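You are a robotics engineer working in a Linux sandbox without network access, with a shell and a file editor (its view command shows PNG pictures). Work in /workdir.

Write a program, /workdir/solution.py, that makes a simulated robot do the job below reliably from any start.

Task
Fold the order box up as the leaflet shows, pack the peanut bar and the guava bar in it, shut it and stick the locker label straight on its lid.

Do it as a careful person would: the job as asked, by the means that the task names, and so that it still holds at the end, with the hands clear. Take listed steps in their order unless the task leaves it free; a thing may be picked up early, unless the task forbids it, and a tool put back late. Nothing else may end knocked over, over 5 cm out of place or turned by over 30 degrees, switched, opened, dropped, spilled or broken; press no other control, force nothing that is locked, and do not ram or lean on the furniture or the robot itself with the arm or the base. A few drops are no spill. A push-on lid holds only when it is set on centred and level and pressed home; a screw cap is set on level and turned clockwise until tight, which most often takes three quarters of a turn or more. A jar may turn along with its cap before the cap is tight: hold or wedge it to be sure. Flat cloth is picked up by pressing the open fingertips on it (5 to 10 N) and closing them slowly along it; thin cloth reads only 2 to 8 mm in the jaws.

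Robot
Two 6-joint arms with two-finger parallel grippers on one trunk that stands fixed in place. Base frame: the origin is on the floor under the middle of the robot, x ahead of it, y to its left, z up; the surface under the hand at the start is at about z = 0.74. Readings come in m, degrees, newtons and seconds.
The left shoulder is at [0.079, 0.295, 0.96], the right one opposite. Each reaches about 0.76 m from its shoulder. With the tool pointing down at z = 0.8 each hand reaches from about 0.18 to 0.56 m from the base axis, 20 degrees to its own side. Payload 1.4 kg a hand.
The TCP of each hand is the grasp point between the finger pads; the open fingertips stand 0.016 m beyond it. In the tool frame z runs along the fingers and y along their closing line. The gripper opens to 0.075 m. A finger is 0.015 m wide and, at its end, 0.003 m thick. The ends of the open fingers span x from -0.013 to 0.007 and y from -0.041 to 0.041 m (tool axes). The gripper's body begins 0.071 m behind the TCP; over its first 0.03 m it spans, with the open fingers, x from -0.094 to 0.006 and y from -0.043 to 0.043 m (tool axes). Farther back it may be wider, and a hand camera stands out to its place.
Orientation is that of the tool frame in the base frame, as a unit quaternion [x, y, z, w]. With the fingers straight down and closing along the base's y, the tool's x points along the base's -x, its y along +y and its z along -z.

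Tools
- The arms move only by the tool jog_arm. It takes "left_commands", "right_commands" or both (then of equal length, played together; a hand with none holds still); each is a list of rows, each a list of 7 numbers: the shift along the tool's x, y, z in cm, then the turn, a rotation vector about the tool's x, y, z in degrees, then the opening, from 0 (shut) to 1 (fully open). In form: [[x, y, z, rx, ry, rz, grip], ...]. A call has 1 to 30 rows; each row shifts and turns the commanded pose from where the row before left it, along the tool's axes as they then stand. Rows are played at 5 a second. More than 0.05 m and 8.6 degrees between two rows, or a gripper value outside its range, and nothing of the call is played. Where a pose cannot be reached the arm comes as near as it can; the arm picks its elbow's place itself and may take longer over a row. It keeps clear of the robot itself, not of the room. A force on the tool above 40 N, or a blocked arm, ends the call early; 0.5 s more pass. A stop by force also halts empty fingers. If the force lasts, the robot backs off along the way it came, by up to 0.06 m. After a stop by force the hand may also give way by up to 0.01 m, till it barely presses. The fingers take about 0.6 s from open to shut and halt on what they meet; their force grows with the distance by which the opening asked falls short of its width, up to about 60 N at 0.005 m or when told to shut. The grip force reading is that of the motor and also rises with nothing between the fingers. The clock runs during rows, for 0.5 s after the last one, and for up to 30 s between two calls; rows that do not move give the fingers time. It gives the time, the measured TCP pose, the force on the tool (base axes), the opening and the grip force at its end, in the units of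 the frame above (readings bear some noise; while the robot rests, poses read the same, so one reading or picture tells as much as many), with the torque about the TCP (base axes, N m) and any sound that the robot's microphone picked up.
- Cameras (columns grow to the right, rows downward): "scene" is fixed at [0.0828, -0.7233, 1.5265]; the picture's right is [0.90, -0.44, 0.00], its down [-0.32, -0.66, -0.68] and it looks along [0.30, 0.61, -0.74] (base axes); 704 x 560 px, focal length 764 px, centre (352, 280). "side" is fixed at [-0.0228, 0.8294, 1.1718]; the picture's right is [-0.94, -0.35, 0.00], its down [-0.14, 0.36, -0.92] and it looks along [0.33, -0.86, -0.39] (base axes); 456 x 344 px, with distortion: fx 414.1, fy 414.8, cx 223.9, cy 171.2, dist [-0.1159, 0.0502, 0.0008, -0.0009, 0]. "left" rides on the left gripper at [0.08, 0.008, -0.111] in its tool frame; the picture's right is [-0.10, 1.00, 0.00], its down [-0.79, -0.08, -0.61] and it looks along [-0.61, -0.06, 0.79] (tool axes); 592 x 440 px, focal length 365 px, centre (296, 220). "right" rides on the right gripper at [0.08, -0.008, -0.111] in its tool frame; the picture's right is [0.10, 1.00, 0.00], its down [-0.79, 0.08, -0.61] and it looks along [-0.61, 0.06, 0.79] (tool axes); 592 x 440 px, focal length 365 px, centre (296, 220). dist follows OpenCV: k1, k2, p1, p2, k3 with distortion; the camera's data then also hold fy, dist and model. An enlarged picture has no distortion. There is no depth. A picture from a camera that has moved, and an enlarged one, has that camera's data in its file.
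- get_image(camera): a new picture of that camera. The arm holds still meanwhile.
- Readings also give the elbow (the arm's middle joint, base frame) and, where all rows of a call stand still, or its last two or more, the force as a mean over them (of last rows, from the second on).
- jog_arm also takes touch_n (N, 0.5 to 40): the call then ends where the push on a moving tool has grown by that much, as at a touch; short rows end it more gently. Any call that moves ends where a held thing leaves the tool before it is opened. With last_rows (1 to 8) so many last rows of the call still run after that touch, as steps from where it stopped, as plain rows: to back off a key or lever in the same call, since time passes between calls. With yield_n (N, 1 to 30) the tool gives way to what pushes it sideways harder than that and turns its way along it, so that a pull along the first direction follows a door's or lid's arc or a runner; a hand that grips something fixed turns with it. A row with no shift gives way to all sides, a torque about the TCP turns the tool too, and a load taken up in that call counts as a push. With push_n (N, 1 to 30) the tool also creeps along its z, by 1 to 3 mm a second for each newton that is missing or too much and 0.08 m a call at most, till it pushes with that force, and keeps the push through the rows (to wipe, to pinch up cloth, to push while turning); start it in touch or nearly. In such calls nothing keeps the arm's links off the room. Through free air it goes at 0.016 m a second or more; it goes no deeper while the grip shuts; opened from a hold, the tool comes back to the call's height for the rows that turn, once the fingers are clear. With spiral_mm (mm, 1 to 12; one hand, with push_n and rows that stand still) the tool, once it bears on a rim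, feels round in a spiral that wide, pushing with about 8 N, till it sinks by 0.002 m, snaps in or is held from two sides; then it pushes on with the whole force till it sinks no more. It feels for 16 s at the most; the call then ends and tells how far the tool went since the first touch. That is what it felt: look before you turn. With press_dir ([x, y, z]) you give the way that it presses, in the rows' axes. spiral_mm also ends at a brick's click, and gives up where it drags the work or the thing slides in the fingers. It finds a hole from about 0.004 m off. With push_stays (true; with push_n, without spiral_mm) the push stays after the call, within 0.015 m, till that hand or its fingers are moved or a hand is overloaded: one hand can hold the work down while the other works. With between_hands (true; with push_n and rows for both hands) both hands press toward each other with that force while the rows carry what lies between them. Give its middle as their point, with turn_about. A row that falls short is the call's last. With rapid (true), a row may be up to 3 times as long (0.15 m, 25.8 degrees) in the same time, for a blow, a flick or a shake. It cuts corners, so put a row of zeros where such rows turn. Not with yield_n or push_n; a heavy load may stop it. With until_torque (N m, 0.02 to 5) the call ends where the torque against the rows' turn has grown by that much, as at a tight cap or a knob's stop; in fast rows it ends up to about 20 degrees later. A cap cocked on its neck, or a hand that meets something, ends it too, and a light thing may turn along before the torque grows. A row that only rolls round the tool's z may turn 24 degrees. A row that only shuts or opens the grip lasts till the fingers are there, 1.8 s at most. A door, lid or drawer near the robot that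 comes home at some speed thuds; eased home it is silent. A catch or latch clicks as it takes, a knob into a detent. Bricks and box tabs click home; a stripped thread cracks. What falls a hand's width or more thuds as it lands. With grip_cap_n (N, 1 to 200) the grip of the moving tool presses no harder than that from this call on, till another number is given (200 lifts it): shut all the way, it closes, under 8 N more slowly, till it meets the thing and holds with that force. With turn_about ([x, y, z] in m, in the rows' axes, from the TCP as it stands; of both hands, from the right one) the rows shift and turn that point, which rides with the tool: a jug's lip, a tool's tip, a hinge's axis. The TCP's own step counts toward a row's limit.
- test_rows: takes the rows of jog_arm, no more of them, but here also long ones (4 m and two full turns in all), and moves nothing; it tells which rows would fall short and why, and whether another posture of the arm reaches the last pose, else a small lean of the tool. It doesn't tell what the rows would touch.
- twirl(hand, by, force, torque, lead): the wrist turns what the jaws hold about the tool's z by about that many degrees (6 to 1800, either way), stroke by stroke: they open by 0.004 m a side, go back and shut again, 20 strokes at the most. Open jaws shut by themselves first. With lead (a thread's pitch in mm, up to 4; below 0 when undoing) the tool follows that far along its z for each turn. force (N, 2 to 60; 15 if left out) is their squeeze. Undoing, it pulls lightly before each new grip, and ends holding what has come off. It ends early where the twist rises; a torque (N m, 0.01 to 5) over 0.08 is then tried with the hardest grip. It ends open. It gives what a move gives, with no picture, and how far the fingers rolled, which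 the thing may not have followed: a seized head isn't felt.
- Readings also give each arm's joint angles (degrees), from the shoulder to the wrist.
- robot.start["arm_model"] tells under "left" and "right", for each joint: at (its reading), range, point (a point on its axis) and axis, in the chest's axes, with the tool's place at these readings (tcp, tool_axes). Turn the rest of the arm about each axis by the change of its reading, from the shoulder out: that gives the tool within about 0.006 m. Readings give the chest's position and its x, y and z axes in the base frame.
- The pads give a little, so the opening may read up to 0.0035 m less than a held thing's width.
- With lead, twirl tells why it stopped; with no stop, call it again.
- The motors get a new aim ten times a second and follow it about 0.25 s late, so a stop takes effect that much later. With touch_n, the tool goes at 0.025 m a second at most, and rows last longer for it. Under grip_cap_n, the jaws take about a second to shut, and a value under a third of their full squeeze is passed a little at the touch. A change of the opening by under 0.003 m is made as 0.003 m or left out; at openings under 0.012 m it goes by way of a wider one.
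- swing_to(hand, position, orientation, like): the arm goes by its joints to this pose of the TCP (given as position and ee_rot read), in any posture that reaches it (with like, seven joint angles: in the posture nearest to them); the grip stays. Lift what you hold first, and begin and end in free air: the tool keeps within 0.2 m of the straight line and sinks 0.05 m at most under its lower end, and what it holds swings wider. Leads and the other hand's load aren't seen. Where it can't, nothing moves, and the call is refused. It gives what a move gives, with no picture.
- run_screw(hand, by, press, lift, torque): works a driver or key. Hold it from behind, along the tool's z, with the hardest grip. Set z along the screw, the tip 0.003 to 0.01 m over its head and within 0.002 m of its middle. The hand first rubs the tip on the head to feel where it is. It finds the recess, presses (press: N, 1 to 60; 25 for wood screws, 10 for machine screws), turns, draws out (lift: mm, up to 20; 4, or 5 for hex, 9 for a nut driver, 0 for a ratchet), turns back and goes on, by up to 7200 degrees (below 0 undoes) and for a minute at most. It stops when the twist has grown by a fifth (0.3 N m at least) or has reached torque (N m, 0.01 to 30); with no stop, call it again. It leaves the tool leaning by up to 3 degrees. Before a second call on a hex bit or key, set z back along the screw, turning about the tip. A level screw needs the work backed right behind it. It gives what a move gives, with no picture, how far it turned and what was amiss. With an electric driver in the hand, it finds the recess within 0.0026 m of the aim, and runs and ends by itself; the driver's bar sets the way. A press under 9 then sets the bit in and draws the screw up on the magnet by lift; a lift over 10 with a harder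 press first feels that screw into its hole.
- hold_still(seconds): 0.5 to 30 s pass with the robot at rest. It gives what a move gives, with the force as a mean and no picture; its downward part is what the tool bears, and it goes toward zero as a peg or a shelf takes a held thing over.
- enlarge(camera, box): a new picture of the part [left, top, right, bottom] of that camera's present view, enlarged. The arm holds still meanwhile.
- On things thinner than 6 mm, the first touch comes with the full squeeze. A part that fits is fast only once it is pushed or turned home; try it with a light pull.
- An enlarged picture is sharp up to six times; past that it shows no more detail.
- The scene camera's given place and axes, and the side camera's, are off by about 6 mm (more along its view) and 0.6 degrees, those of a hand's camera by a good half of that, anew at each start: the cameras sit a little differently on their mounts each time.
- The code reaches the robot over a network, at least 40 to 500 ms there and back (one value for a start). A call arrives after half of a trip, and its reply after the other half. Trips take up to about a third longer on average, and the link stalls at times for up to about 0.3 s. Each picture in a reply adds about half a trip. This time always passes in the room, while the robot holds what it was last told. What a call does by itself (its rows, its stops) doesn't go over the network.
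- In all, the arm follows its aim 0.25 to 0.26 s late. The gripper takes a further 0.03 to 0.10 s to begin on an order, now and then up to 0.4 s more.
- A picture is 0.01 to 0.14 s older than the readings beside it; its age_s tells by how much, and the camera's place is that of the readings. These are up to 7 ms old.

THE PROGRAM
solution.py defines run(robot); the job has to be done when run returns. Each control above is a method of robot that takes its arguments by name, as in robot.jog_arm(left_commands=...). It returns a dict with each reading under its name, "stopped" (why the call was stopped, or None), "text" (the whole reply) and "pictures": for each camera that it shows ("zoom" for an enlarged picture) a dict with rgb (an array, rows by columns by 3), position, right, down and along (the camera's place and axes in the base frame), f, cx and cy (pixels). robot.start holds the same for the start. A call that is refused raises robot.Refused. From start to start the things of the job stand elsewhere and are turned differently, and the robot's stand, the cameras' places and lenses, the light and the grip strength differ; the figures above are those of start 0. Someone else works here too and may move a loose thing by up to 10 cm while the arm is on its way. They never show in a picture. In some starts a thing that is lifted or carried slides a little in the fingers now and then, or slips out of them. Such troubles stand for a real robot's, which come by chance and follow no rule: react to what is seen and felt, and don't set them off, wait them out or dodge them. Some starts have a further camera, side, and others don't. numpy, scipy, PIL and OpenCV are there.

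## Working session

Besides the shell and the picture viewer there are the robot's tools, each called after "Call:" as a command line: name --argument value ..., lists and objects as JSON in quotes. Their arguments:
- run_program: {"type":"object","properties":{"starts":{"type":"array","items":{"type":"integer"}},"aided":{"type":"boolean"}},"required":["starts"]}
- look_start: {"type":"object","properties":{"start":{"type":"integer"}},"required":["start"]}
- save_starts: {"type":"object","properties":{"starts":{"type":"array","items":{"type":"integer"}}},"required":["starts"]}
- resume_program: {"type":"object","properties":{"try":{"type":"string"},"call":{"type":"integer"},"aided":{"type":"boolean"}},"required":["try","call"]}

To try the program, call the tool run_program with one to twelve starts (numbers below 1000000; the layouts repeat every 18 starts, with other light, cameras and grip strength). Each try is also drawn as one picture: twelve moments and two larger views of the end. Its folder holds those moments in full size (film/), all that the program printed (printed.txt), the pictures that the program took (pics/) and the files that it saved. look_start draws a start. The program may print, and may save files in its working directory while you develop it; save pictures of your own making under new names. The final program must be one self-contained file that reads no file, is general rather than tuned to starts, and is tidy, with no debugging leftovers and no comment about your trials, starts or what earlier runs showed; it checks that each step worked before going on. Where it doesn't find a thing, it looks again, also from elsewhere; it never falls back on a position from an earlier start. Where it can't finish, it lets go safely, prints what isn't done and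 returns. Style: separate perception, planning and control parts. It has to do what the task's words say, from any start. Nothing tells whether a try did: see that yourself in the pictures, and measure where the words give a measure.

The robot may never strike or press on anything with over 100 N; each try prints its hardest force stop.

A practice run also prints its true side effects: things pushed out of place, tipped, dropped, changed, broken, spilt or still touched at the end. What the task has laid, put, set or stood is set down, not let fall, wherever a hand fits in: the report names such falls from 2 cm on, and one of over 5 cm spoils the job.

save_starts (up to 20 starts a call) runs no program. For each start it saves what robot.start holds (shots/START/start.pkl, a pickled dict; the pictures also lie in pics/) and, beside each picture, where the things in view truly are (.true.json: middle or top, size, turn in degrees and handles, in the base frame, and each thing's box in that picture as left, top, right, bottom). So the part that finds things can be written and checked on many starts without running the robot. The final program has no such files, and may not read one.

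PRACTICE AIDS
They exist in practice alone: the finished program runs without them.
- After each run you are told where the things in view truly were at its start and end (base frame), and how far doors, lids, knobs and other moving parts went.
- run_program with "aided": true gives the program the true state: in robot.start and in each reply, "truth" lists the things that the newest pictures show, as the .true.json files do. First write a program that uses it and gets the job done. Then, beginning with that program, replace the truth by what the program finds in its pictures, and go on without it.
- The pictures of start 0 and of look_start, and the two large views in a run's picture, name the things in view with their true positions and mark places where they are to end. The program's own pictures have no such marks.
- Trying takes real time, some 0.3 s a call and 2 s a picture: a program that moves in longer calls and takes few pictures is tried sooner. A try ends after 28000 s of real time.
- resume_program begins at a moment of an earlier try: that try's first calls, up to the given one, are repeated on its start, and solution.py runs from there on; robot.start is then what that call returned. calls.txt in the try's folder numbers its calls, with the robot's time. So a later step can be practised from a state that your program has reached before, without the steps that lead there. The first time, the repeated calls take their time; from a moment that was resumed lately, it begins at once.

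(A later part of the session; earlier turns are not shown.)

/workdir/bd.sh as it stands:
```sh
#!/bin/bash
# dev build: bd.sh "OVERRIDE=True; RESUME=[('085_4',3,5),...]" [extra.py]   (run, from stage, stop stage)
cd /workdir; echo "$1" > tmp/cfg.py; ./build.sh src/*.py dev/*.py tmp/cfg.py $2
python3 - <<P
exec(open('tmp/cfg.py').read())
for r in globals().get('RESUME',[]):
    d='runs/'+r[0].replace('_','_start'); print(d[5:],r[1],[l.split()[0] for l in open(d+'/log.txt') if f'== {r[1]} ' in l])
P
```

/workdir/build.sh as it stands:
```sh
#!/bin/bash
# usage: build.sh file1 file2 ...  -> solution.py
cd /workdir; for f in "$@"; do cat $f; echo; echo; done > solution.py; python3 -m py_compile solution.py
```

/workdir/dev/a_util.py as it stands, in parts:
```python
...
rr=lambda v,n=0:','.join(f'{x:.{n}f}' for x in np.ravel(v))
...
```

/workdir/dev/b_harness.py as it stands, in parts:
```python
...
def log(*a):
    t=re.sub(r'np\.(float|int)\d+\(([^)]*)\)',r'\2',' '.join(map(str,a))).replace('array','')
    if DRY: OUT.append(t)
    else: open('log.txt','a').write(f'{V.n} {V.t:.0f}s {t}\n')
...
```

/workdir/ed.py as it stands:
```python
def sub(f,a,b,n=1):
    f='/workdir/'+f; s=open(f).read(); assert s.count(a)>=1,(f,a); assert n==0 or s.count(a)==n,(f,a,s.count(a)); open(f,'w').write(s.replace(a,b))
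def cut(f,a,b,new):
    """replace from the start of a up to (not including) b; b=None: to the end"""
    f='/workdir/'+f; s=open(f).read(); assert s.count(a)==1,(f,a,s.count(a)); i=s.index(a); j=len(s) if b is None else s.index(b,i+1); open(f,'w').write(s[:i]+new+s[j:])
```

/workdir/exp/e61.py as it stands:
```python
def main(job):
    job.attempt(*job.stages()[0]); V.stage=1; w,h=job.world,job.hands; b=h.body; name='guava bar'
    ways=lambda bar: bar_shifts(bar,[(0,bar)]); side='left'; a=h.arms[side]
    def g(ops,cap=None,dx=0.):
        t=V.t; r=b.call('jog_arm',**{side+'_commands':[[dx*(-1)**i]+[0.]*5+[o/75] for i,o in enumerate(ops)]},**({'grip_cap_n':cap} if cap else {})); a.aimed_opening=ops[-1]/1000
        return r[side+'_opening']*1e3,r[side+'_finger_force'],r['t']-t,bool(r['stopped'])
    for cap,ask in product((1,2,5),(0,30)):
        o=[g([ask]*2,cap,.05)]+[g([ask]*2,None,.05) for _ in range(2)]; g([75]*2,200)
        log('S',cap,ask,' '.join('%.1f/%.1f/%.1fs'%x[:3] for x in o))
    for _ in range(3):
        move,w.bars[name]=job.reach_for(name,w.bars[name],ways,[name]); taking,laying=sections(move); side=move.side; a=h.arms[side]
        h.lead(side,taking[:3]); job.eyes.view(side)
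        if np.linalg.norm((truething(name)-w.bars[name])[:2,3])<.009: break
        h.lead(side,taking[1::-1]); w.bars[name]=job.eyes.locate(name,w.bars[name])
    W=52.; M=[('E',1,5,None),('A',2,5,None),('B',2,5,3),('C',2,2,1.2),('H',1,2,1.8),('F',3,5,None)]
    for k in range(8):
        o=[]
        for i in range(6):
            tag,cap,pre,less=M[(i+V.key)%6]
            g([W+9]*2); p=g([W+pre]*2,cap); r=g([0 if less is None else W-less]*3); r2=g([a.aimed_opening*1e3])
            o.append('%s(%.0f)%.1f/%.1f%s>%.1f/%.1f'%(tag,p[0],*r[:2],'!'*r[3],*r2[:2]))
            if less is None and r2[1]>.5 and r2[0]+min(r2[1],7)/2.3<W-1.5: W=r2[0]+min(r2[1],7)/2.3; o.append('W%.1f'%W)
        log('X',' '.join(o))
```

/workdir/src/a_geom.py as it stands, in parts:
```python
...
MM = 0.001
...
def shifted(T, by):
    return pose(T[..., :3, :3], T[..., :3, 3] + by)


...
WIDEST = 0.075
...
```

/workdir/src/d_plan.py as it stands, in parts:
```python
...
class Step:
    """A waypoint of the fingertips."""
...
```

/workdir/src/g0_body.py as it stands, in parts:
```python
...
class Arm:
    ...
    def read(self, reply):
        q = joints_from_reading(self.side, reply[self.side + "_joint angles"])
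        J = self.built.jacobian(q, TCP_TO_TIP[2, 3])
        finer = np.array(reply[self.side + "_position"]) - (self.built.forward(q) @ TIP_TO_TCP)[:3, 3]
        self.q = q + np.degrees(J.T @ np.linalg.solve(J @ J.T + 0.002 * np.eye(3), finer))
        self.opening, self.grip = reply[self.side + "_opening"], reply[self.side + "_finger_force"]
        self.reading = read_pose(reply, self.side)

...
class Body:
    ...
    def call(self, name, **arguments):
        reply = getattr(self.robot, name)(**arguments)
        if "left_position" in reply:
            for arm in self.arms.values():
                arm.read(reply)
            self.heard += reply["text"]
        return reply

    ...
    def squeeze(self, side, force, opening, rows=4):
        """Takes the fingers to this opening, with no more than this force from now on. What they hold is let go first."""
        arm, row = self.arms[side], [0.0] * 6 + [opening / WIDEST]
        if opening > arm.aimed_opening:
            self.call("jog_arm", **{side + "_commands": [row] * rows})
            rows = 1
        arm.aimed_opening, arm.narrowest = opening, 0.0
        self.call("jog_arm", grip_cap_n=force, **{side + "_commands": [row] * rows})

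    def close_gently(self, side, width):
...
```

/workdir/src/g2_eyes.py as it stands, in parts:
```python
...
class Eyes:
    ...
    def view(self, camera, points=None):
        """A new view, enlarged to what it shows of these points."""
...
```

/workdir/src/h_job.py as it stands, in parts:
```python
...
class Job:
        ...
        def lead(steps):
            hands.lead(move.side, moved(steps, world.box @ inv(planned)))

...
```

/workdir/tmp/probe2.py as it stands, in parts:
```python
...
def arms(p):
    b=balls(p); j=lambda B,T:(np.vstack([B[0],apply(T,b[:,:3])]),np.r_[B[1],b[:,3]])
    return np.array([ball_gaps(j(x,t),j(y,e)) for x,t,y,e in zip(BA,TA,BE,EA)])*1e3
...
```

```bash
cd /workdir && grep -h " S " runs/108_start118/log.txt runs/108_start110/log.txt | cut -d' ' -f3-; python3 - <<'E'
import re
for s in (118,110,103,106,94,109):
    t=' '.join(l.split(' X ')[1].strip() for l in open(f'/workdir/runs/108_start{s}/log.txt') if ' X ' in l).split()
    o=[];nW=0
    for x in t:
        m=re.match(r'(\w)\((\d+)\)([\d.]+)/([\d.]+)(!?)>([\d.]+)/([\d.]+)',x)
        if not m:
            o.append(x); nW+=1
            if nW==2: break
            continue
        o.append(f'{m[1]}{m[3]}/{float(m[4]):.1f}{m[5]}'+(f'>{m[6]}/{m[7]}' if abs(float(m[6])-float(m[3]))>.5 else ''))
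    print(s,' '.join(o[:36]))
E
```

```text
S 1 0 0.0/10.4/9.7s 0.0/10.9/1.1s 0.0/10.5/1.1s
S 1 30 29.9/0.0/3.9s 29.9/0.1/1.1s 29.9/0.0/1.1s
S 2 0 0.0/0.1/5.7s 0.0/0.0/1.2s 0.0/0.0/1.1s
S 2 30 30.2/0.1/3.7s 30.2/0.0/1.1s 30.2/0.1/1.1s
S 5 0 0.0/0.1/5.5s 0.0/0.2/1.3s 0.0/0.0/1.1s
S 5 30 29.9/0.1/3.7s 29.9/0.0/1.2s 29.9/0.0/1.1s
S 1 0 0.0/0.0/7.2s 0.0/0.1/0.9s 0.0/0.0/1.0s
S 1 30 29.7/0.0/3.5s 29.7/0.1/1.0s 29.7/0.0/1.0s
S 2 0 0.0/0.2/5.6s 0.0/0.0/0.9s 0.0/0.1/1.0s
S 2 30 30.0/0.0/3.7s 30.0/0.0/1.0s 30.0/0.0/0.9s
S 5 0 0.0/0.1/5.4s 0.0/0.0/0.9s 0.0/0.1/1.0s
S 5 30 30.0/0.3/3.5s 30.0/0.1/1.0s 30.0/0.0/1.0s
118 B49.9/3.4 C51.0/1.8 H51.0/1.4 F49.9/3.2 E49.9/4.1 A49.6/4.9 B51.0/1.7 C51.0/1.5 H49.3/5.2 F49.9/4.0 E48.4/20.6>45.8/6.2 W48.5 A46.1/3.8 B46.1/4.5 C47.3/0.1!>46.1/4.5 H47.6/1.4 F45.8/5.7 E46.4/3.8 A44.9/5.8 B46.4/2.7 C46.7/2.1 H46.1/3.2 F45.8/3.6 E46.1/2.8 A45.8/3.0 B46.4/2.8 C48.1/0.1 H45.8/3.4 F45.5/4.4 E46.1/3.1 A45.8/3.9 B46.1/2.7 C46.1/3.7 H45.5/4.4 F45.5/4.5 E46.1/2.8
110 C51.0/2.0! H50.0/4.3 F50.0/4.2 E50.0/4.9 A49.7/5.0 B51.0/2.1 C49.7/4.6 H49.4/7.3! F50.2/3.7 E50.5/2.2 A49.7/5.6 B51.0/2.4 C50.8/2.2 H49.4/6.4 F51.0/1.6 E50.0/4.2 A50.0/4.1 B50.0/4.6 C51.3/1.2 H49.4/6.2 F50.2/3.2 E50.2/3.9 A50.0/4.3 B50.0/4.5 C50.0/4.4 H50.0/4.2 F50.0/4.1 E51.6/1.8 A49.7/5.0 B49.7/4.8 C49.7/4.8 H50.5/1.7! F49.1/5.5 E51.6/0.3 A49.7/5.0 B49.7/5.4
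103 F49.7/3.8 E49.7/4.5 A49.7/4.6 B51.0/1.7 C49.7/4.0 H49.7/4.3 F49.7/4.3 E51.0/1.0 A49.7/4.4 B51.0/1.2 C51.3/1.7 H51.6/1.0 F49.7/3.9 E50.8/2.8 A49.7/4.3 B51.0/2.1 C51.3/1.9 H49.4/4.8 F50.0/4.0 E49.7/3.8 A49.7/3.8 B49.7/4.4 C50.2/2.5 H50.0/3.6 F49.1/5.2 E51.3/0.8 A50.0/3.6 B49.7/3.8 C49.7/3.9 H51.0/1.7 F49.4/5.5 E50.0/3.8 A50.5/2.4 B50.0/3.4 C49.1/6.2 H50.0/3.6
106 F49.8/3.4 E49.6/4.0 A51.0/1.5 B48.7/7.6! C49.6/3.9 H51.8/0.7 F49.0/5.1 E49.8/3.5 A51.0/1.7 B49.8/3.7 C51.0/1.6 H44.5/7.2!>50.7/0.0 F45.9/2.2 W46.5 E44.2/6.9 A42.6/1.9>43.7/5.7 B44.0/0.1! C44.0/0.1 H42.8/0.1 F39.2/5.3 W41.6
94 B49.6/4.3 C49.6/3.9 H52.0/2.0 F49.6/3.8 E50.8/1.6 A49.6/3.6 B51.2/1.8 C50.8/0.1 H48.4/0.2 F46.0/3.3 W47.4 E44.0/6.0 A45.2/4.4 B44.8/4.9 C46.0/2.1 H46.4/1.8 F43.6/17.4 E44.4/3.3 W45.7
109 B49.5/4.7 C48.9/6.8>49.5/4.4 H51.6/1.0 F48.9/6.2 E49.8/3.9 A51.0/1.0 B49.8/3.6 C51.9/1.5 H51.3/1.6 F51.6/1.5>46.5/21.9 W49.5 E47.4/2.7 A47.1/3.0 B46.8/4.4 C47.4/2.6 H47.1/3.3 F47.4/2.7 E47.1/3.5 A46.8/3.7 B47.4/2.9 C47.1/3.4 H46.8/5.0 F47.4/3.0 E48.6/1.0 A46.5/5.3 B46.5/5.8! C47.1/3.4 H46.8/4.7 F47.4/2.6 E47.1/3.5 A47.4/2.3 B47.1/3.7 C46.8/4.6 H46.8/4.9 F47.1/3.6 E47.4/2.6
```

```bash
cd /workdir
python3 - <<'E'
s=open('/workdir/exp/e61.py').read()
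a=s.index("    for cap,ask in"); b=s.index("    for _ in range(3):\n        move")
s=s[:a]+s[b:]
s=s[:s.index("    W=52.")]+'''    W=52.; M=[('P',5,1.5),('Q',23,1.5),('R',5,2),('S',10,1.2),('T',2,1.5)]
    for k in range(14):
        o=[]
        for i in range(5):
            tag,pre,less=M[(i+V.key)%5]
            p=g([W+pre]*2); r=g([W-less]*3)
            o.append('%s%.1f/%.1f%s'%(tag,*r[:2],'!'*r[3]))
            if k%7==3:
                h.lead(side,[Step(shifted(taking[2].tip,.025*Z),a.aimed_opening)]); job.eyes.view(side); t=V.truth[name]; o.append('up%.0f,t%d,%.1f/%.1f'%((t['centre'][2]-.748)*1e3,t['tilt'],a.opening*1e3,a.grip))
                h.lead(side,[Step(taking[2].tip,a.aimed_opening,pace=.004)])
            if r[1]<.4: W-=1.5; o.append('W%.1f'%W)
        log('X',' '.join(o))
    g([75]*2)
'''
open('/workdir/exp/e62.py','w').write(s)
E
./bd.sh "TRIES=3" exp/e62.py
```

```text
(no output)
```

Call:
run_program --starts '[118,106,94,110]' --aided true

```text
start 118: the program ran to its end; ended at 323 s after 236 calls; force stops 0; side effects: ob guava broken; picture: runs/109_start118/film.png
truly, at the start (base frame, m): order box middle [0.33, 0.119, 0.741], turned -85.0 degrees; peanut bar middle [0.372, 0.364, 0.748], turned -136.0 degrees; order box inside top [0.334, 0.12, 0.743], turned -85.0 degrees; guava bar middle [0.349, 0.477, 0.748], turned -62.0 degrees; locker label middle [0.383, -0.28, 0.815], turned -60.0 degrees; order box left wall top middle [0.316, 0.274, 0.742], turned to 0.0 degrees (shut 90.0, open 0.0); order box right front ear middle [0.255, -0.002, 0.742], turned to 0.0 degrees (shut 90.0, open 0.0); order box left inner wall middle [0.314, 0.305, 0.742], turned to 0.0 degrees (shut 90.0, open 0.0);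 order box left outer wall middle [0.319, 0.241, 0.742], turned to -0.0 degrees (shut 90.0, open 0.0); order box left front ear middle [0.236, 0.227, 0.742], turned to -0.0 degrees (shut 90.0, open 0.0); order box right outer wall middle [0.34, -0.003, 0.742], turned to 0.0 degrees (shut 90.0, open 0.0); order box front wall middle [0.245, 0.112, 0.742], turned to 0.0 degrees (shut 90.0, open 0.0); order box right wall top middle [0.343, -0.035, 0.742], turned to 0.0 degrees (shut 90.0, open 0.0); order box left back ear middle [0.404, 0.241, 0.742], turned to 0.0 degrees (shut 90.0, open 0.0); order box right inner wall middle [0.345, -0.067, 0.742], turned to 0.0 degrees (shut 90.0, open 0.0); order box right back ear middle [0.423, 0.012, 0.741], turned to 0.0 degrees (shut 90.0, open 0.0)
truly, at the end (base frame, m): order box middle [0.33, 0.119, 0.741], turned -85.0 degrees; peanut bar middle [0.372, 0.364, 0.748], turned -136.0 degrees; order box inside top [0.334, 0.12, 0.743], turned -85.0 degrees; guava bar middle [0.359, 0.483, 0.748], turned -63.0 degrees; locker label middle [0.383, -0.28, 0.815], turned -60.0 degrees; label feeder middle [0.435, -0.249, 0.777], turned -60.0 degrees; order box left inner wall middle [0.314, 0.305, 0.742], turned to 0.0 degrees (shut 90.0, open 0.0); order box left wall top middle [0.316, 0.274, 0.742], turned to 0.0 degrees (shut 90.0, open 0.0); order box left outer wall middle [0.319, 0.241, 0.742], turned to -0.0 degrees (shut 90.0, open 0.0); order box left back ear middle [0.404, 0.241, 0.742], turned to 0.0 degrees (shut 90.0, open 0.0); order box right inner wall middle [0.345, -0.067, 0.742], turned to 0.0 degrees (shut 90.0, open 0.0); order box left front ear middle [0.236, 0.227, 0.742], turned to -0.0 degrees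 (shut 90.0, open 0.0); order box left lid wing middle [0.491, 0.237, 0.742], turned to 0.0 degrees (shut 90.0, open 0.0); order box right wall top middle [0.343, -0.035, 0.742], turned to 0.0 degrees (shut 90.0, open 0.0); order box right outer wall middle [0.34, -0.003, 0.742], turned to 0.0 degrees (shut 90.0, open 0.0); order box right back ear middle [0.423, 0.012, 0.741], turned to 0.0 degrees (shut 90.0, open 0.0)
truly, parts that move: order box left wall top turns from 90 (shut) to 0 (open) degrees: 0 at the start, 0 to 0 on the way, 0 at the end; order box right front ear turns from 90 (shut) to 0 (open) degrees: 0 at the start, 0 to 0 on the way, 0 at the end; order box left inner wall turns from 90 (shut) to 0 (open) degrees: 0 at the start, 0 to 0 on the way, 0 at the end; order box left outer wall turns from 90 (shut) to 0 (open) degrees: -0 at the start, -0 to -0 on the way, -0 at the end; order box left front ear turns from 90 (shut) to 0 (open) degrees: -0 at the start, -0 to -0 on the way, -0 at the end; order box right outer wall turns from 90 (shut) to 0 (open) degrees: 0 at the start, 0 to 0 on the way, 0 at the end; order box front wall turns from 90 (shut) to 0 (open) degrees: 0 at the start, 0 to 0 on the way, 0 at the end; order box right wall top turns from 90 (shut) to 0 (open) degrees: 0 at the start, 0 to 0 on the way, 0 at the end

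start 106: the program ran to its end; ended at 291 s after 241 calls; force stops 0; side effects: ob guava broken; picture: runs/109_start106/film.png
truly, at the start (base frame, m): order box middle [0.251, 0.02, 0.741], turned -64.0 degrees; peanut bar middle [0.29, 0.287, 0.748], turned -146.0 degrees; order box inside top [0.254, 0.021, 0.743], turned -64.0 degrees; guava bar middle [0.431, 0.333, 0.748], turned -130.0 degrees; locker label middle [0.474, -0.346, 0.815], turned -51.0 degrees; order box right wall top middle [0.319, -0.119, 0.741], turned to 0.0 degrees (shut 90.0, open 0.0); order box right outer wall middle [0.305, -0.09, 0.741], turned to -0.0 degrees (shut 90.0, open 0.0); order box right inner wall middle [0.333, -0.148, 0.741], turned to 0.0 degrees (shut 90.0, open 0.0); order box right back ear middle [0.377, -0.046, 0.741], turned to 0.0 degrees (shut 90.0, open 0.0); order box right front ear middle [0.226, -0.121, 0.741], turned to -0.0 degrees (shut 90.0, open 0.0); order box left back ear middle [0.275, 0.16, 0.741], turned to 0.0 degrees (shut 90.0, open 0.0); order box left lid wing middle [0.357, 0.188, 0.741], turned to 0.0 degrees (shut 90.0, open 0.0); order box left outer wall middle [0.196, 0.129, 0.741], turned to -0.0 degrees (shut 90.0, open 0.0); order box back wall middle [0.327, 0.058, 0.741], turned to -0.0 degrees (shut 90.0, open 0.0); order box front wall middle [0.174, -0.018, 0.741], turned to 0.0 degrees (shut 90.0, open 0.0); order box left wall top middle [0.182, 0.158, 0.741], turned to 0.0 degrees (shut 90.0, open 0.0)
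truly, at the end (base frame, m): order box middle [0.251, 0.02, 0.741], turned -64.0 degrees; peanut bar middle [0.29, 0.287, 0.748], turned -146.0 degrees; order box inside top [0.254, 0.021, 0.743], turned -64.0 degrees; guava bar middle [0.449, 0.345, 0.748], turned -130.0 degrees; locker label middle [0.474, -0.346, 0.815], turned -51.0 degrees; order box left lid wing middle [0.357, 0.188, 0.741], turned to 0.0 degrees (shut 90.0, open 0.0); order box right front ear middle [0.226, -0.121, 0.741], turned to -0.0 degrees (shut 90.0, open 0.0); order box tuck flap middle [0.474, 0.131, 0.741], turned to -0.0 degrees (shut 90.0, open 0.0); order box right inner wall middle [0.333, -0.148, 0.741], turned to 0.0 degrees (shut 90.0, open 0.0); order box right wall top middle [0.319, -0.119, 0.741], turned to 0.0 degrees (shut 90.0, open 0.0); order box right outer wall middle [0.305, -0.09, 0.741], turned to -0.0 degrees (shut 90.0, open 0.0); order box left back ear middle [0.275, 0.16, 0.741], turned to 0.0 degrees (shut 90.0, open 0.0); order box lid middle [0.402, 0.095, 0.741], turned to -0.0 degrees (shut 90.0, open 0.0); order box front wall middle [0.174, -0.018, 0.741], turned to 0.0 degrees (shut 90.0, open 0.0); order box right back ear middle [0.377, -0.046, 0.741], turned to 0.0 degrees (shut 90.0, open 0.0); order box back wall middle [0.327, 0.058, 0.741], turned to -0.0 degrees (shut 90.0, open 0.0)
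truly, parts that move: order box right wall top turns from 90 (shut) to 0 (open) degrees: 0 at the start, 0 to 0 on the way, 0 at the end; order box right outer wall turns from 90 (shut) to 0 (open) degrees: -0 at the start, -0 to -0 on the way, -0 at the end; order box right inner wall turns from 90 (shut) to 0 (open) degrees: 0 at the start, 0 to 0 on the way, 0 at the end; order box right back ear turns from 90 (shut) to 0 (open) degrees: 0 at the start, 0 to 0 on the way, 0 at the end; order box right front ear turns from 90 (shut) to 0 (open) degrees: -0 at the start, -0 to -0 on the way, -0 at the end; order box left back ear turns from 90 (shut) to 0 (open) degrees: 0 at the start, 0 to 0 on the way, 0 at the end; order box left lid wing turns from 90 (shut) to 0 (open) degrees: 0 at the start, 0 to 0 on the way, 0 at the end; order box left outer wall turns from 90 (shut) to 0 (open) degrees: -0 at the start, -0 to -0 on the way, -0 at the end

start 94: the program ran to its end; ended at 404 s after 251 calls; force stops 0; side effects: ob guava broken; picture: runs/109_start94/film.png
truly, at the start (base frame, m): order box middle [0.365, 0.065, 0.741], turned -96.0 degrees; peanut bar middle [0.58, 0.353, 0.748], turned 123.0 degrees; order box inside top [0.369, 0.064, 0.743], turned -96.0 degrees; guava bar middle [0.319, 0.309, 0.748], turned 105.0 degrees; locker label middle [0.524, -0.265, 0.815], turned -123.0 degrees; order box right front ear middle [0.269, -0.04, 0.741], turned to -0.0 degrees (shut 90.0, open 0.0); order box right outer wall middle [0.352, -0.057, 0.741], turned to -0.0 degrees (shut 90.0, open 0.0); order box right wall top middle [0.348, -0.089, 0.741], turned to 0.0 degrees (shut 90.0, open 0.0); order box front wall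 middle [0.281, 0.074, 0.741], turned to 0.0 degrees (shut 90.0, open 0.0); order box right inner wall middle [0.345, -0.121, 0.741], turned to 0.0 degrees (shut 90.0, open 0.0); order box left front ear middle [0.294, 0.188, 0.741], turned to -0.0 degrees (shut 90.0, open 0.0); order box right back ear middle [0.437, -0.059, 0.741], turned to 0.0 degrees (shut 90.0, open 0.0); order box left outer wall middle [0.379, 0.186, 0.741], turned to -0.0 degrees (shut 90.0, open 0.0); order box left wall top middle [0.382, 0.219, 0.741], turned to 0.0 degrees (shut 90.0, open 0.0); order box back wall middle [0.45, 0.055, 0.741], turned to -0.0 degrees (shut 90.0, open 0.0); order box left inner wall middle [0.386, 0.25, 0.741], turned to 0.0 degrees (shut 90.0, open 0.0)
truly, at the end (base frame, m): order box middle [0.365, 0.065, 0.741], turned -96.0 degrees; peanut bar middle [0.58, 0.353, 0.748], turned 123.0 degrees; order box inside top [0.369, 0.064, 0.743], turned -96.0 degrees; guava bar middle [0.323, 0.31, 0.748], turned 105.0 degrees; locker label middle [0.524, -0.265, 0.815], turned -123.0 degrees; order box left inner wall middle [0.386, 0.25, 0.741], turned to 0.0 degrees (shut 90.0, open 0.0); order box left wall top middle [0.382, 0.219, 0.741], turned to 0.0 degrees (shut 90.0, open 0.0); order box left front ear middle [0.294, 0.188, 0.741], turned to -0.0 degrees (shut 90.0, open 0.0); order box left outer wall middle [0.379, 0.186, 0.741], turned to -0.0 degrees (shut 90.0, open 0.0); order box left back ear middle [0.461, 0.17, 0.741], turned to 0.0 degrees (shut 90.0, open 0.0); order box front wall middle [0.281, 0.074, 0.741], turned to 0.0 degrees (shut 90.0, open 0.0); order box right inner wall middle [0.345, -0.121, 0.741], turned to 0.0 degrees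 (shut 90.0, open 0.0); order box right wall top middle [0.348, -0.089, 0.741], turned to 0.0 degrees (shut 90.0, open 0.0); order box right outer wall middle [0.352, -0.057, 0.741], turned to -0.0 degrees (shut 90.0, open 0.0); order box left lid wing middle [0.546, 0.149, 0.741], turned to 0.0 degrees (shut 90.0, open 0.0); order box back wall middle [0.45, 0.055, 0.741], turned to -0.0 degrees (shut 90.0, open 0.0)
truly, parts that move: order box right front ear turns from 90 (shut) to 0 (open) degrees: -0 at the start, -0 to -0 on the way, -0 at the end; order box right outer wall turns from 90 (shut) to 0 (open) degrees: -0 at the start, -0 to -0 on the way, -0 at the end; order box right wall top turns from 90 (shut) to 0 (open) degrees: 0 at the start, 0 to 0 on the way, 0 at the end; order box front wall turns from 90 (shut) to 0 (open) degrees: 0 at the start, 0 to 0 on the way, 0 at the end; order box right inner wall turns from 90 (shut) to 0 (open) degrees: 0 at the start, 0 to 0 on the way, 0 at the end; order box left front ear turns from 90 (shut) to 0 (open) degrees: -0 at the start, -0 to -0 on the way, -0 at the end; order box right back ear turns from 90 (shut) to 0 (open) degrees: 0 at the start, 0 to 0 on the way, 0 at the end; order box left outer wall turns from 90 (shut) to 0 (open) degrees: -0 at the start, -0 to -0 on the way, -0 at the end

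start 110: the program ran to its end; ended at 284 s after 236 calls; force stops 0; side effects: none; picture: runs/109_start110/film.png
truly, at the start (base frame, m): order box middle [0.505, -0.015, 0.741], turned 50.0 degrees; peanut bar middle [0.351, 0.287, 0.748], turned -108.0 degrees; order box inside top [0.502, -0.013, 0.743], turned 50.0 degrees; guava bar middle [0.509, 0.317, 0.748], turned 155.0 degrees; locker label middle [0.495, -0.291, 0.815], turned -90.0 degrees; order box left back ear middle [0.367, -0.049, 0.741], turned to 0.0 degrees (shut 90.0, open 0.0); order box tuck flap middle [0.314, 0.146, 0.741], turned to -0.0 degrees (shut 90.0, open 0.0); order box left lid wing middle [0.308, 0.016, 0.741], turned to 0.0 degrees (shut 90.0, open 0.0); order box right lid wing middle [0.441, 0.174, 0.741], turned to 0.0 degrees (shut 90.0, open 0.0); order box left wall top middle [0.405, -0.134, 0.741], turned to 0.0 degrees (shut 90.0, open 0.0); order box lid middle [0.376, 0.094, 0.741], turned to -0.0 degrees (shut 90.0, open 0.0); order box left inner wall middle [0.385, -0.158, 0.741], turned to 0.0 degrees (shut 90.0, open 0.0); order box left outer wall middle [0.426, -0.109, 0.741], turned to -0.0 degrees (shut 90.0, open 0.0); order box back wall middle [0.44, 0.04, 0.741], turned to -0.0 degrees (shut 90.0, open 0.0); order box right back ear middle [0.515, 0.127, 0.741], turned to 0.0 degrees (shut 90.0, open 0.0); order box left front ear middle [0.495, -0.157, 0.741], turned to -0.0 degrees (shut 90.0, open 0.0)
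truly, at the end (base frame, m): order box middle [0.505, -0.015, 0.741], turned 50.0 degrees; peanut bar middle [0.351, 0.287, 0.748], turned -108.0 degrees; order box inside top [0.502, -0.013, 0.743], turned 50.0 degrees; guava bar middle [0.52, 0.318, 0.748], turned 155.0 degrees; locker label middle [0.495, -0.291, 0.815], turned -90.0 degrees; order box right lid wing middle [0.441, 0.174, 0.741], turned to 0.0 degrees (shut 90.0, open 0.0); order box right back ear middle [0.515, 0.127, 0.741], turned to 0.0 degrees (shut 90.0, open 0.0); order box right inner wall middle [0.625, 0.127, 0.741], turned to 0.0 degrees (shut 90.0, open 0.0); order box left inner wall middle [0.385, -0.158, 0.741], turned to 0.0 degrees (shut 90.0, open 0.0); order box right wall top middle [0.605, 0.103, 0.741], turned to 0.0 degrees (shut 90.0, open 0.0); order box left wall top middle [0.405, -0.134, 0.741], turned to 0.0 degrees (shut 90.0, open 0.0); order box left outer wall middle [0.426, -0.109, 0.741], turned to -0.0 degrees (shut 90.0, open 0.0); order box right outer wall middle [0.584, 0.078, 0.741], turned to -0.0 degrees (shut 90.0, open 0.0); order box left front ear middle [0.495, -0.157, 0.741], turned to -0.0 degrees (shut 90.0, open 0.0); label feeder middle [0.555, -0.291, 0.777], turned -90.0 degrees; order box lid middle [0.376, 0.094, 0.741], turned to -0.0 degrees (shut 90.0, open 0.0)
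truly, parts that move: order box left back ear turns from 90 (shut) to 0 (open) degrees: 0 at the start, 0 to 0 on the way, 0 at the end; order box tuck flap turns from 90 (shut) to 0 (open) degrees: -0 at the start, -0 to -0 on the way, -0 at the end; order box left lid wing turns from 90 (shut) to 0 (open) degrees: 0 at the start, 0 to 0 on the way, 0 at the end; order box right lid wing turns from 90 (shut) to 0 (open) degrees: 0 at the start, 0 to 0 on the way, 0 at the end; order box left wall top turns from 90 (shut) to 0 (open) degrees: 0 at the start, 0 to 0 on the way, 0 at the end; order box lid turns from 90 (shut) to 0 (open) degrees: -0 at the start, -0 to -0 on the way, -0 at the end; order box left inner wall turns from 90 (shut) to 0 (open) degrees: 0 at the start, 0 to 0 on the way, 0 at the end; order box left outer wall turns from 90 (shut) to 0 (open) degrees: -0 at the start, -0 to -0 on the way, -0 at the end
```

```bash
cd /workdir && for s in 118 106 94 110; do echo $s $(grep -h " X " runs/109_start$s/log.txt | cut -d' ' -f4-); done
```

```text
118 P50.5/2.7! Q50.5/2.4 R49.3/5.8 S49.6/5.1 T50.8/1.5 P49.6/5.2 Q51.0/2.0 R50.5/2.2 S50.8/2.0 T49.3/5.4 P50.5/2.3! Q51.0/1.3 R50.5/2.4 S50.8/1.8 T49.3/5.9 P50.5/2.2! up35,t1,50.5/2.2 Q51.0/1.9 up27,t0,51.0/1.7 R50.2/2.9 up27,t0,50.2/2.6 S50.8/2.4 up28,t0,50.8/2.3 T50.5/0.1 up0,t0,50.5/0.0 W50.5 P49.3/0.2 W49.0 Q47.3/0.1 W47.5 R45.8/2.6 S46.1/2.2 T44.9/4.8 P46.1/1.7 Q44.7/6.4 R44.7/7.0! S44.9/5.1 T46.4/2.0 P44.9/5.3 Q46.1/1.2 R45.8/3.3 S45.2/4.2 T46.4/1.7 P44.9/5.3 Q46.1/2.1 R45.8/2.1 S44.9/5.1 T46.4/2.0 P44.9/5.7 Q46.1/2.0 R45.8/3.0 S44.9/4.9 T46.4/1.5 P44.9/5.6 Q46.1/1.4 R45.8/3.1 S44.9/5.3 T46.4/2.2 P44.7/5.8 up35,t1,44.7/6.0 Q45.8/0.1 up0,t0,45.8/0.0 W46.0 R43.8/0.0 up0,t0,43.8/0.1 W44.5 S42.9/0.0 up0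,t0,42.9/0.1 W43.0 T41.8/0.1 up0,t0,41.8/0.1 W41.5 P39.7/0.0 W40.0 Q38.9/0.1 W38.5 R36.8/0.0 W37.0 S35.7/0.0 W35.5 T32.8/0.1 W34.0 P32.8/0.2 W32.5 Q30.7/0.0 W31.0 R28.7/0.0 W29.5 S27.8/0.1 W28.0 T26.7/0.0 W26.5 P24.9/0.0 W25.0 Q23.8/0.1 W23.5 R21.7/0.0 W22.0 S20.9/0.0 W20.5 T17.7/0.1 W19.0
106 S51.0/0.1 W50.5 T47.9/0.4 P49.0/0.0 W49.0 Q47.3/2.1 R45.6/3.9 S47.9/2.2 T47.6/2.3 P47.6/0.4 Q47.6/1.7 R47.0/2.1! S47.9/0.0 W47.5 T45.1/0.9 P46.2/0.0 W46.0 Q44.5/1.6! R44.2/2.9! S43.4/5.0 up34,t3,43.1/2.9 T44.5/2.0 up0,t0,44.2/0.1 P44.2/0.1 up0,t0,44.2/0.2 W44.5 Q42.6/6.4! up34,t1,42.3/5.7 R42.3/0.0 up0,t0,42.3/0.0 W43.0 S41.4/0.1 W41.5 T40.3/0.0 W40.0 P38.4/0.1 W38.5 Q37.5/0.1 W37.0 R35.3/0.0 W35.5 S34.4/0.0 W34.0 T31.4/0.0 W32.5 P31.4/0.0 W31.0 Q29.4/0.0 W29.5 R27.4/0.2 W28.0 S26.3/0.1 W26.5 T25.5/0.1 W25.0 P23.5/0.0 W23.5 Q22.4/0.0 W22.0 R20.4/0.0 W20.5 S19.3/0.0 W19.0 T16.5/0.1 W17.5 P16.5/0.0 W16.0 Q14.3/0.1 W14.5 R12.3/0.0 W13.0 S11.5/0.1 W11.5 T10.4/0.0 W10.0 P9.0/0.0 W8.5 Q7.6/0.1 W7.0 R5.6/0.1 W5.5 S5.0/0.0 W4.0 T1.7/0.1 W2.5 P0.0/35.6 Q0.0/40.3 R0.0/39.9 S0.0/40.3 up0,t0,0.0/40.3 T0.0/40.4 up0,t0,0.0/40.4 P0.0/40.1 up0,t0,0.0/40.1 Q0.0/40.2 up0,t0,0.0/40.3 R0.0/40.5 up0,t0,0.0/40.1 S0.0/39.9 T0.0/39.9 P0.0/39.9 Q0.0/40.1 R0.0/40.3 S0.0/39.8 T0.0/39.9 P0.0/40.4 Q0.0/39.8 R0.0/40.0 S0.0/40.7 T0.0/40.3 P0.0/39.9 Q0.0/40.1 R0.0/39.8
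94 P50.4/2.6 Q50.4/2.6 R49.2/4.8! S50.8/3.0 T49.6/4.8 P51.2/2.9 Q49.2/4.7 R48.8/5.8 S49.2/4.6 T50.8/3.2 P49.2/4.6! Q50.4/3.2 R49.2/4.9 S50.8/2.4 T49.2/4.8 P50.8/2.7 up30,t1,50.4/1.8 Q51.2/2.3 up24,t1,51.2/2.4 R50.4/2.2 up27,t0,50.4/2.5 S50.8/3.0 up25,t0,50.8/2.8 T49.2/4.6 up25,t1,49.2/4.3 P50.8/2.2 Q49.2/4.9 R49.2/4.8! S50.8/2.9 T49.2/4.6 P50.8/2.3 Q49.6/3.9 R49.2/4.9! S50.8/2.8 T49.6/3.6 P51.2/2.7 Q49.6/4.3 R49.2/5.4! S49.6/4.1 T51.2/2.8 P50.4/2.3 Q50.4/2.3 R49.2/4.5! S50.8/2.9 T49.6/4.4 P51.2/3.0 Q50.4/3.2 R50.0/2.7! S49.6/4.2 T51.2/2.1 P50.4/2.3 Q51.2/3.0 R50.4/2.8 S51.2/2.8 T50.4/2.6 P51.2/2.7 up32,t1,51.2/2.6 Q50.4/2.0 up27,t0,50.4/2.2 R49.2/4.8 up25,t0,49.2/4.9 S49.6/4.2 up25,t0,49.6/4.3 T50.8/1.6 up27,t0,50.8/1.8 P49.2/4.7 Q50.4/1.9 R49.2/5.5 S49.6/4.3 T50.8/1.6 P49.2/4.2 Q50.4/2.6 R49.2/4.8! S50.8/1.7 T49.2/4.8 P50.4/1.7! Q50.4/0.0 W50.5 R48.8/0.0 W49.0 S47.6/0.1 W47.5 T46.0/1.9
110 R49.4/6.3! S50.8/2.5 T49.7/4.8 P49.4/5.5 Q50.5/2.7 R50.2/3.7 S49.7/5.0 T49.7/4.7 P49.4/5.4 Q49.7/5.5 R50.2/2.9 S49.7/4.5 T49.4/6.2 P49.7/4.7 Q49.4/5.5 R49.7/5.0! up38,t1,49.7/5.3 S51.0/2.1 up27,t0,51.0/2.0 T49.7/4.8 up27,t0,49.7/4.6 P49.4/5.5 up25,t0,49.4/4.8 Q50.5/2.6! up38,t1,50.5/2.4 R50.5/0.1 W50.5 S49.4/0.0 W49.0 T46.4/0.1 W47.5 P45.6/0.1 W46.0 Q44.6/0.1 W44.5 R42.4/0.2 W43.0 S41.6/0.1 W41.5 T39.4/0.0 W40.0 P38.6/0.1 W38.5 Q36.5/0.0 W37.0 R35.4/0.0 W35.5 S34.6/0.1 W34.0 T31.6/0.0 W32.5 P30.5/0.1 W31.0 Q29.4/0.0 W29.5 R27.5/0.1 W28.0 S26.5/0.1 W26.5 T24.6/0.0 W25.0 P23.5/0.0 W23.5 Q21.6/0.1 W22.0 R20.5/0.1 W20.5 S19.4/0.1 W19.0 T16.5/0.0 W17.5 P15.4/0.0 W16.0 Q14.6/0.0 W14.5 R12.4/0.1 W13.0 S11.6/0.0 W11.5 T8.9/0.1 W10.0 P8.1/0.1 W8.5 Q5.9/0.0 W7.0 R4.1/0.2 up0,t0,4.1/0.2 W5.5 S4.3/0.1 up0,t0,4.3/0.1 W4.0 T2.2/0.1 up0,t0,2.2/0.0 W2.5 P0.0/34.7 up0,t0,0.0/34.7 Q0.0/39.3 up0,t0,0.0/39.2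 R0.0/39.3 S0.0/39.1 T0.0/39.7 P0.0/39.7 Q0.0/39.2 R0.0/38.9 S0.0/39.5 T0.0/39.7 P0.0/39.5 Q0.0/39.1 R0.0/39.2 S0.0/39.4 T0.0/39.2 P0.0/39.5 Q0.0/39.9
```

```bash
cd /workdir
python3 - <<'E'
from ed import *
sub('src/g0_body.py','''        arm, row = self.arms[side], [0.0] * 6 + [opening / WIDEST]
        if opening > arm.aimed_opening:
            self.call("jog_arm", **{side + "_commands": [row] * rows})
            rows = 1
        arm.aimed_opening, arm.narrowest = opening, 0.0
        self.call("jog_arm", grip_cap_n=force, **{side + "_commands": [row] * rows})
''','''        if opening > self.arms[side].aimed_opening:
            self._move_fingers(side, opening, rows)
            rows = 1
        self._move_fingers(side, opening, rows, grip_cap_n=force)

    def _move_fingers(self, side, opening, rows, **options):
        arm, here = self.arms[side], self.arms[side].reading
        arm.aimed_opening, arm.narrowest = opening, 0.0
        if self.call("jog_arm", **{side + "_commands": [[0.0] * 6 + [opening / WIDEST]] * rows}, **options)["stopped"]:
            arm.command = here
''')
s=open('/workdir/exp/e62.py').read()
s=s[:s.index("    W=52.")]+'''    for pre,ask,n in ((58,51.6,50),(58,51.2,50),(64,51,30)):
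        o=[]
        for i in range(n):
            b._move_fingers(side,pre*MM,1); c=a.command; b._move_fingers(side,ask*MM,2); st=c is not a.command
            o.append('%.1f/%.1f%s'%(a.opening*1e3,a.grip,'!'*st))
            if st: h.lead(side,[Step(taking[2].tip,a.aimed_opening)])
        log('X',ask,rr((a.tip-a.aim)[:3,3]*1e3),' '.join(o))
    g([75]*2)
'''
open('/workdir/exp/e63.py','w').write(s)
E
./bd.sh "TRIES=3" exp/e63.py
```

```text
(no output)
```

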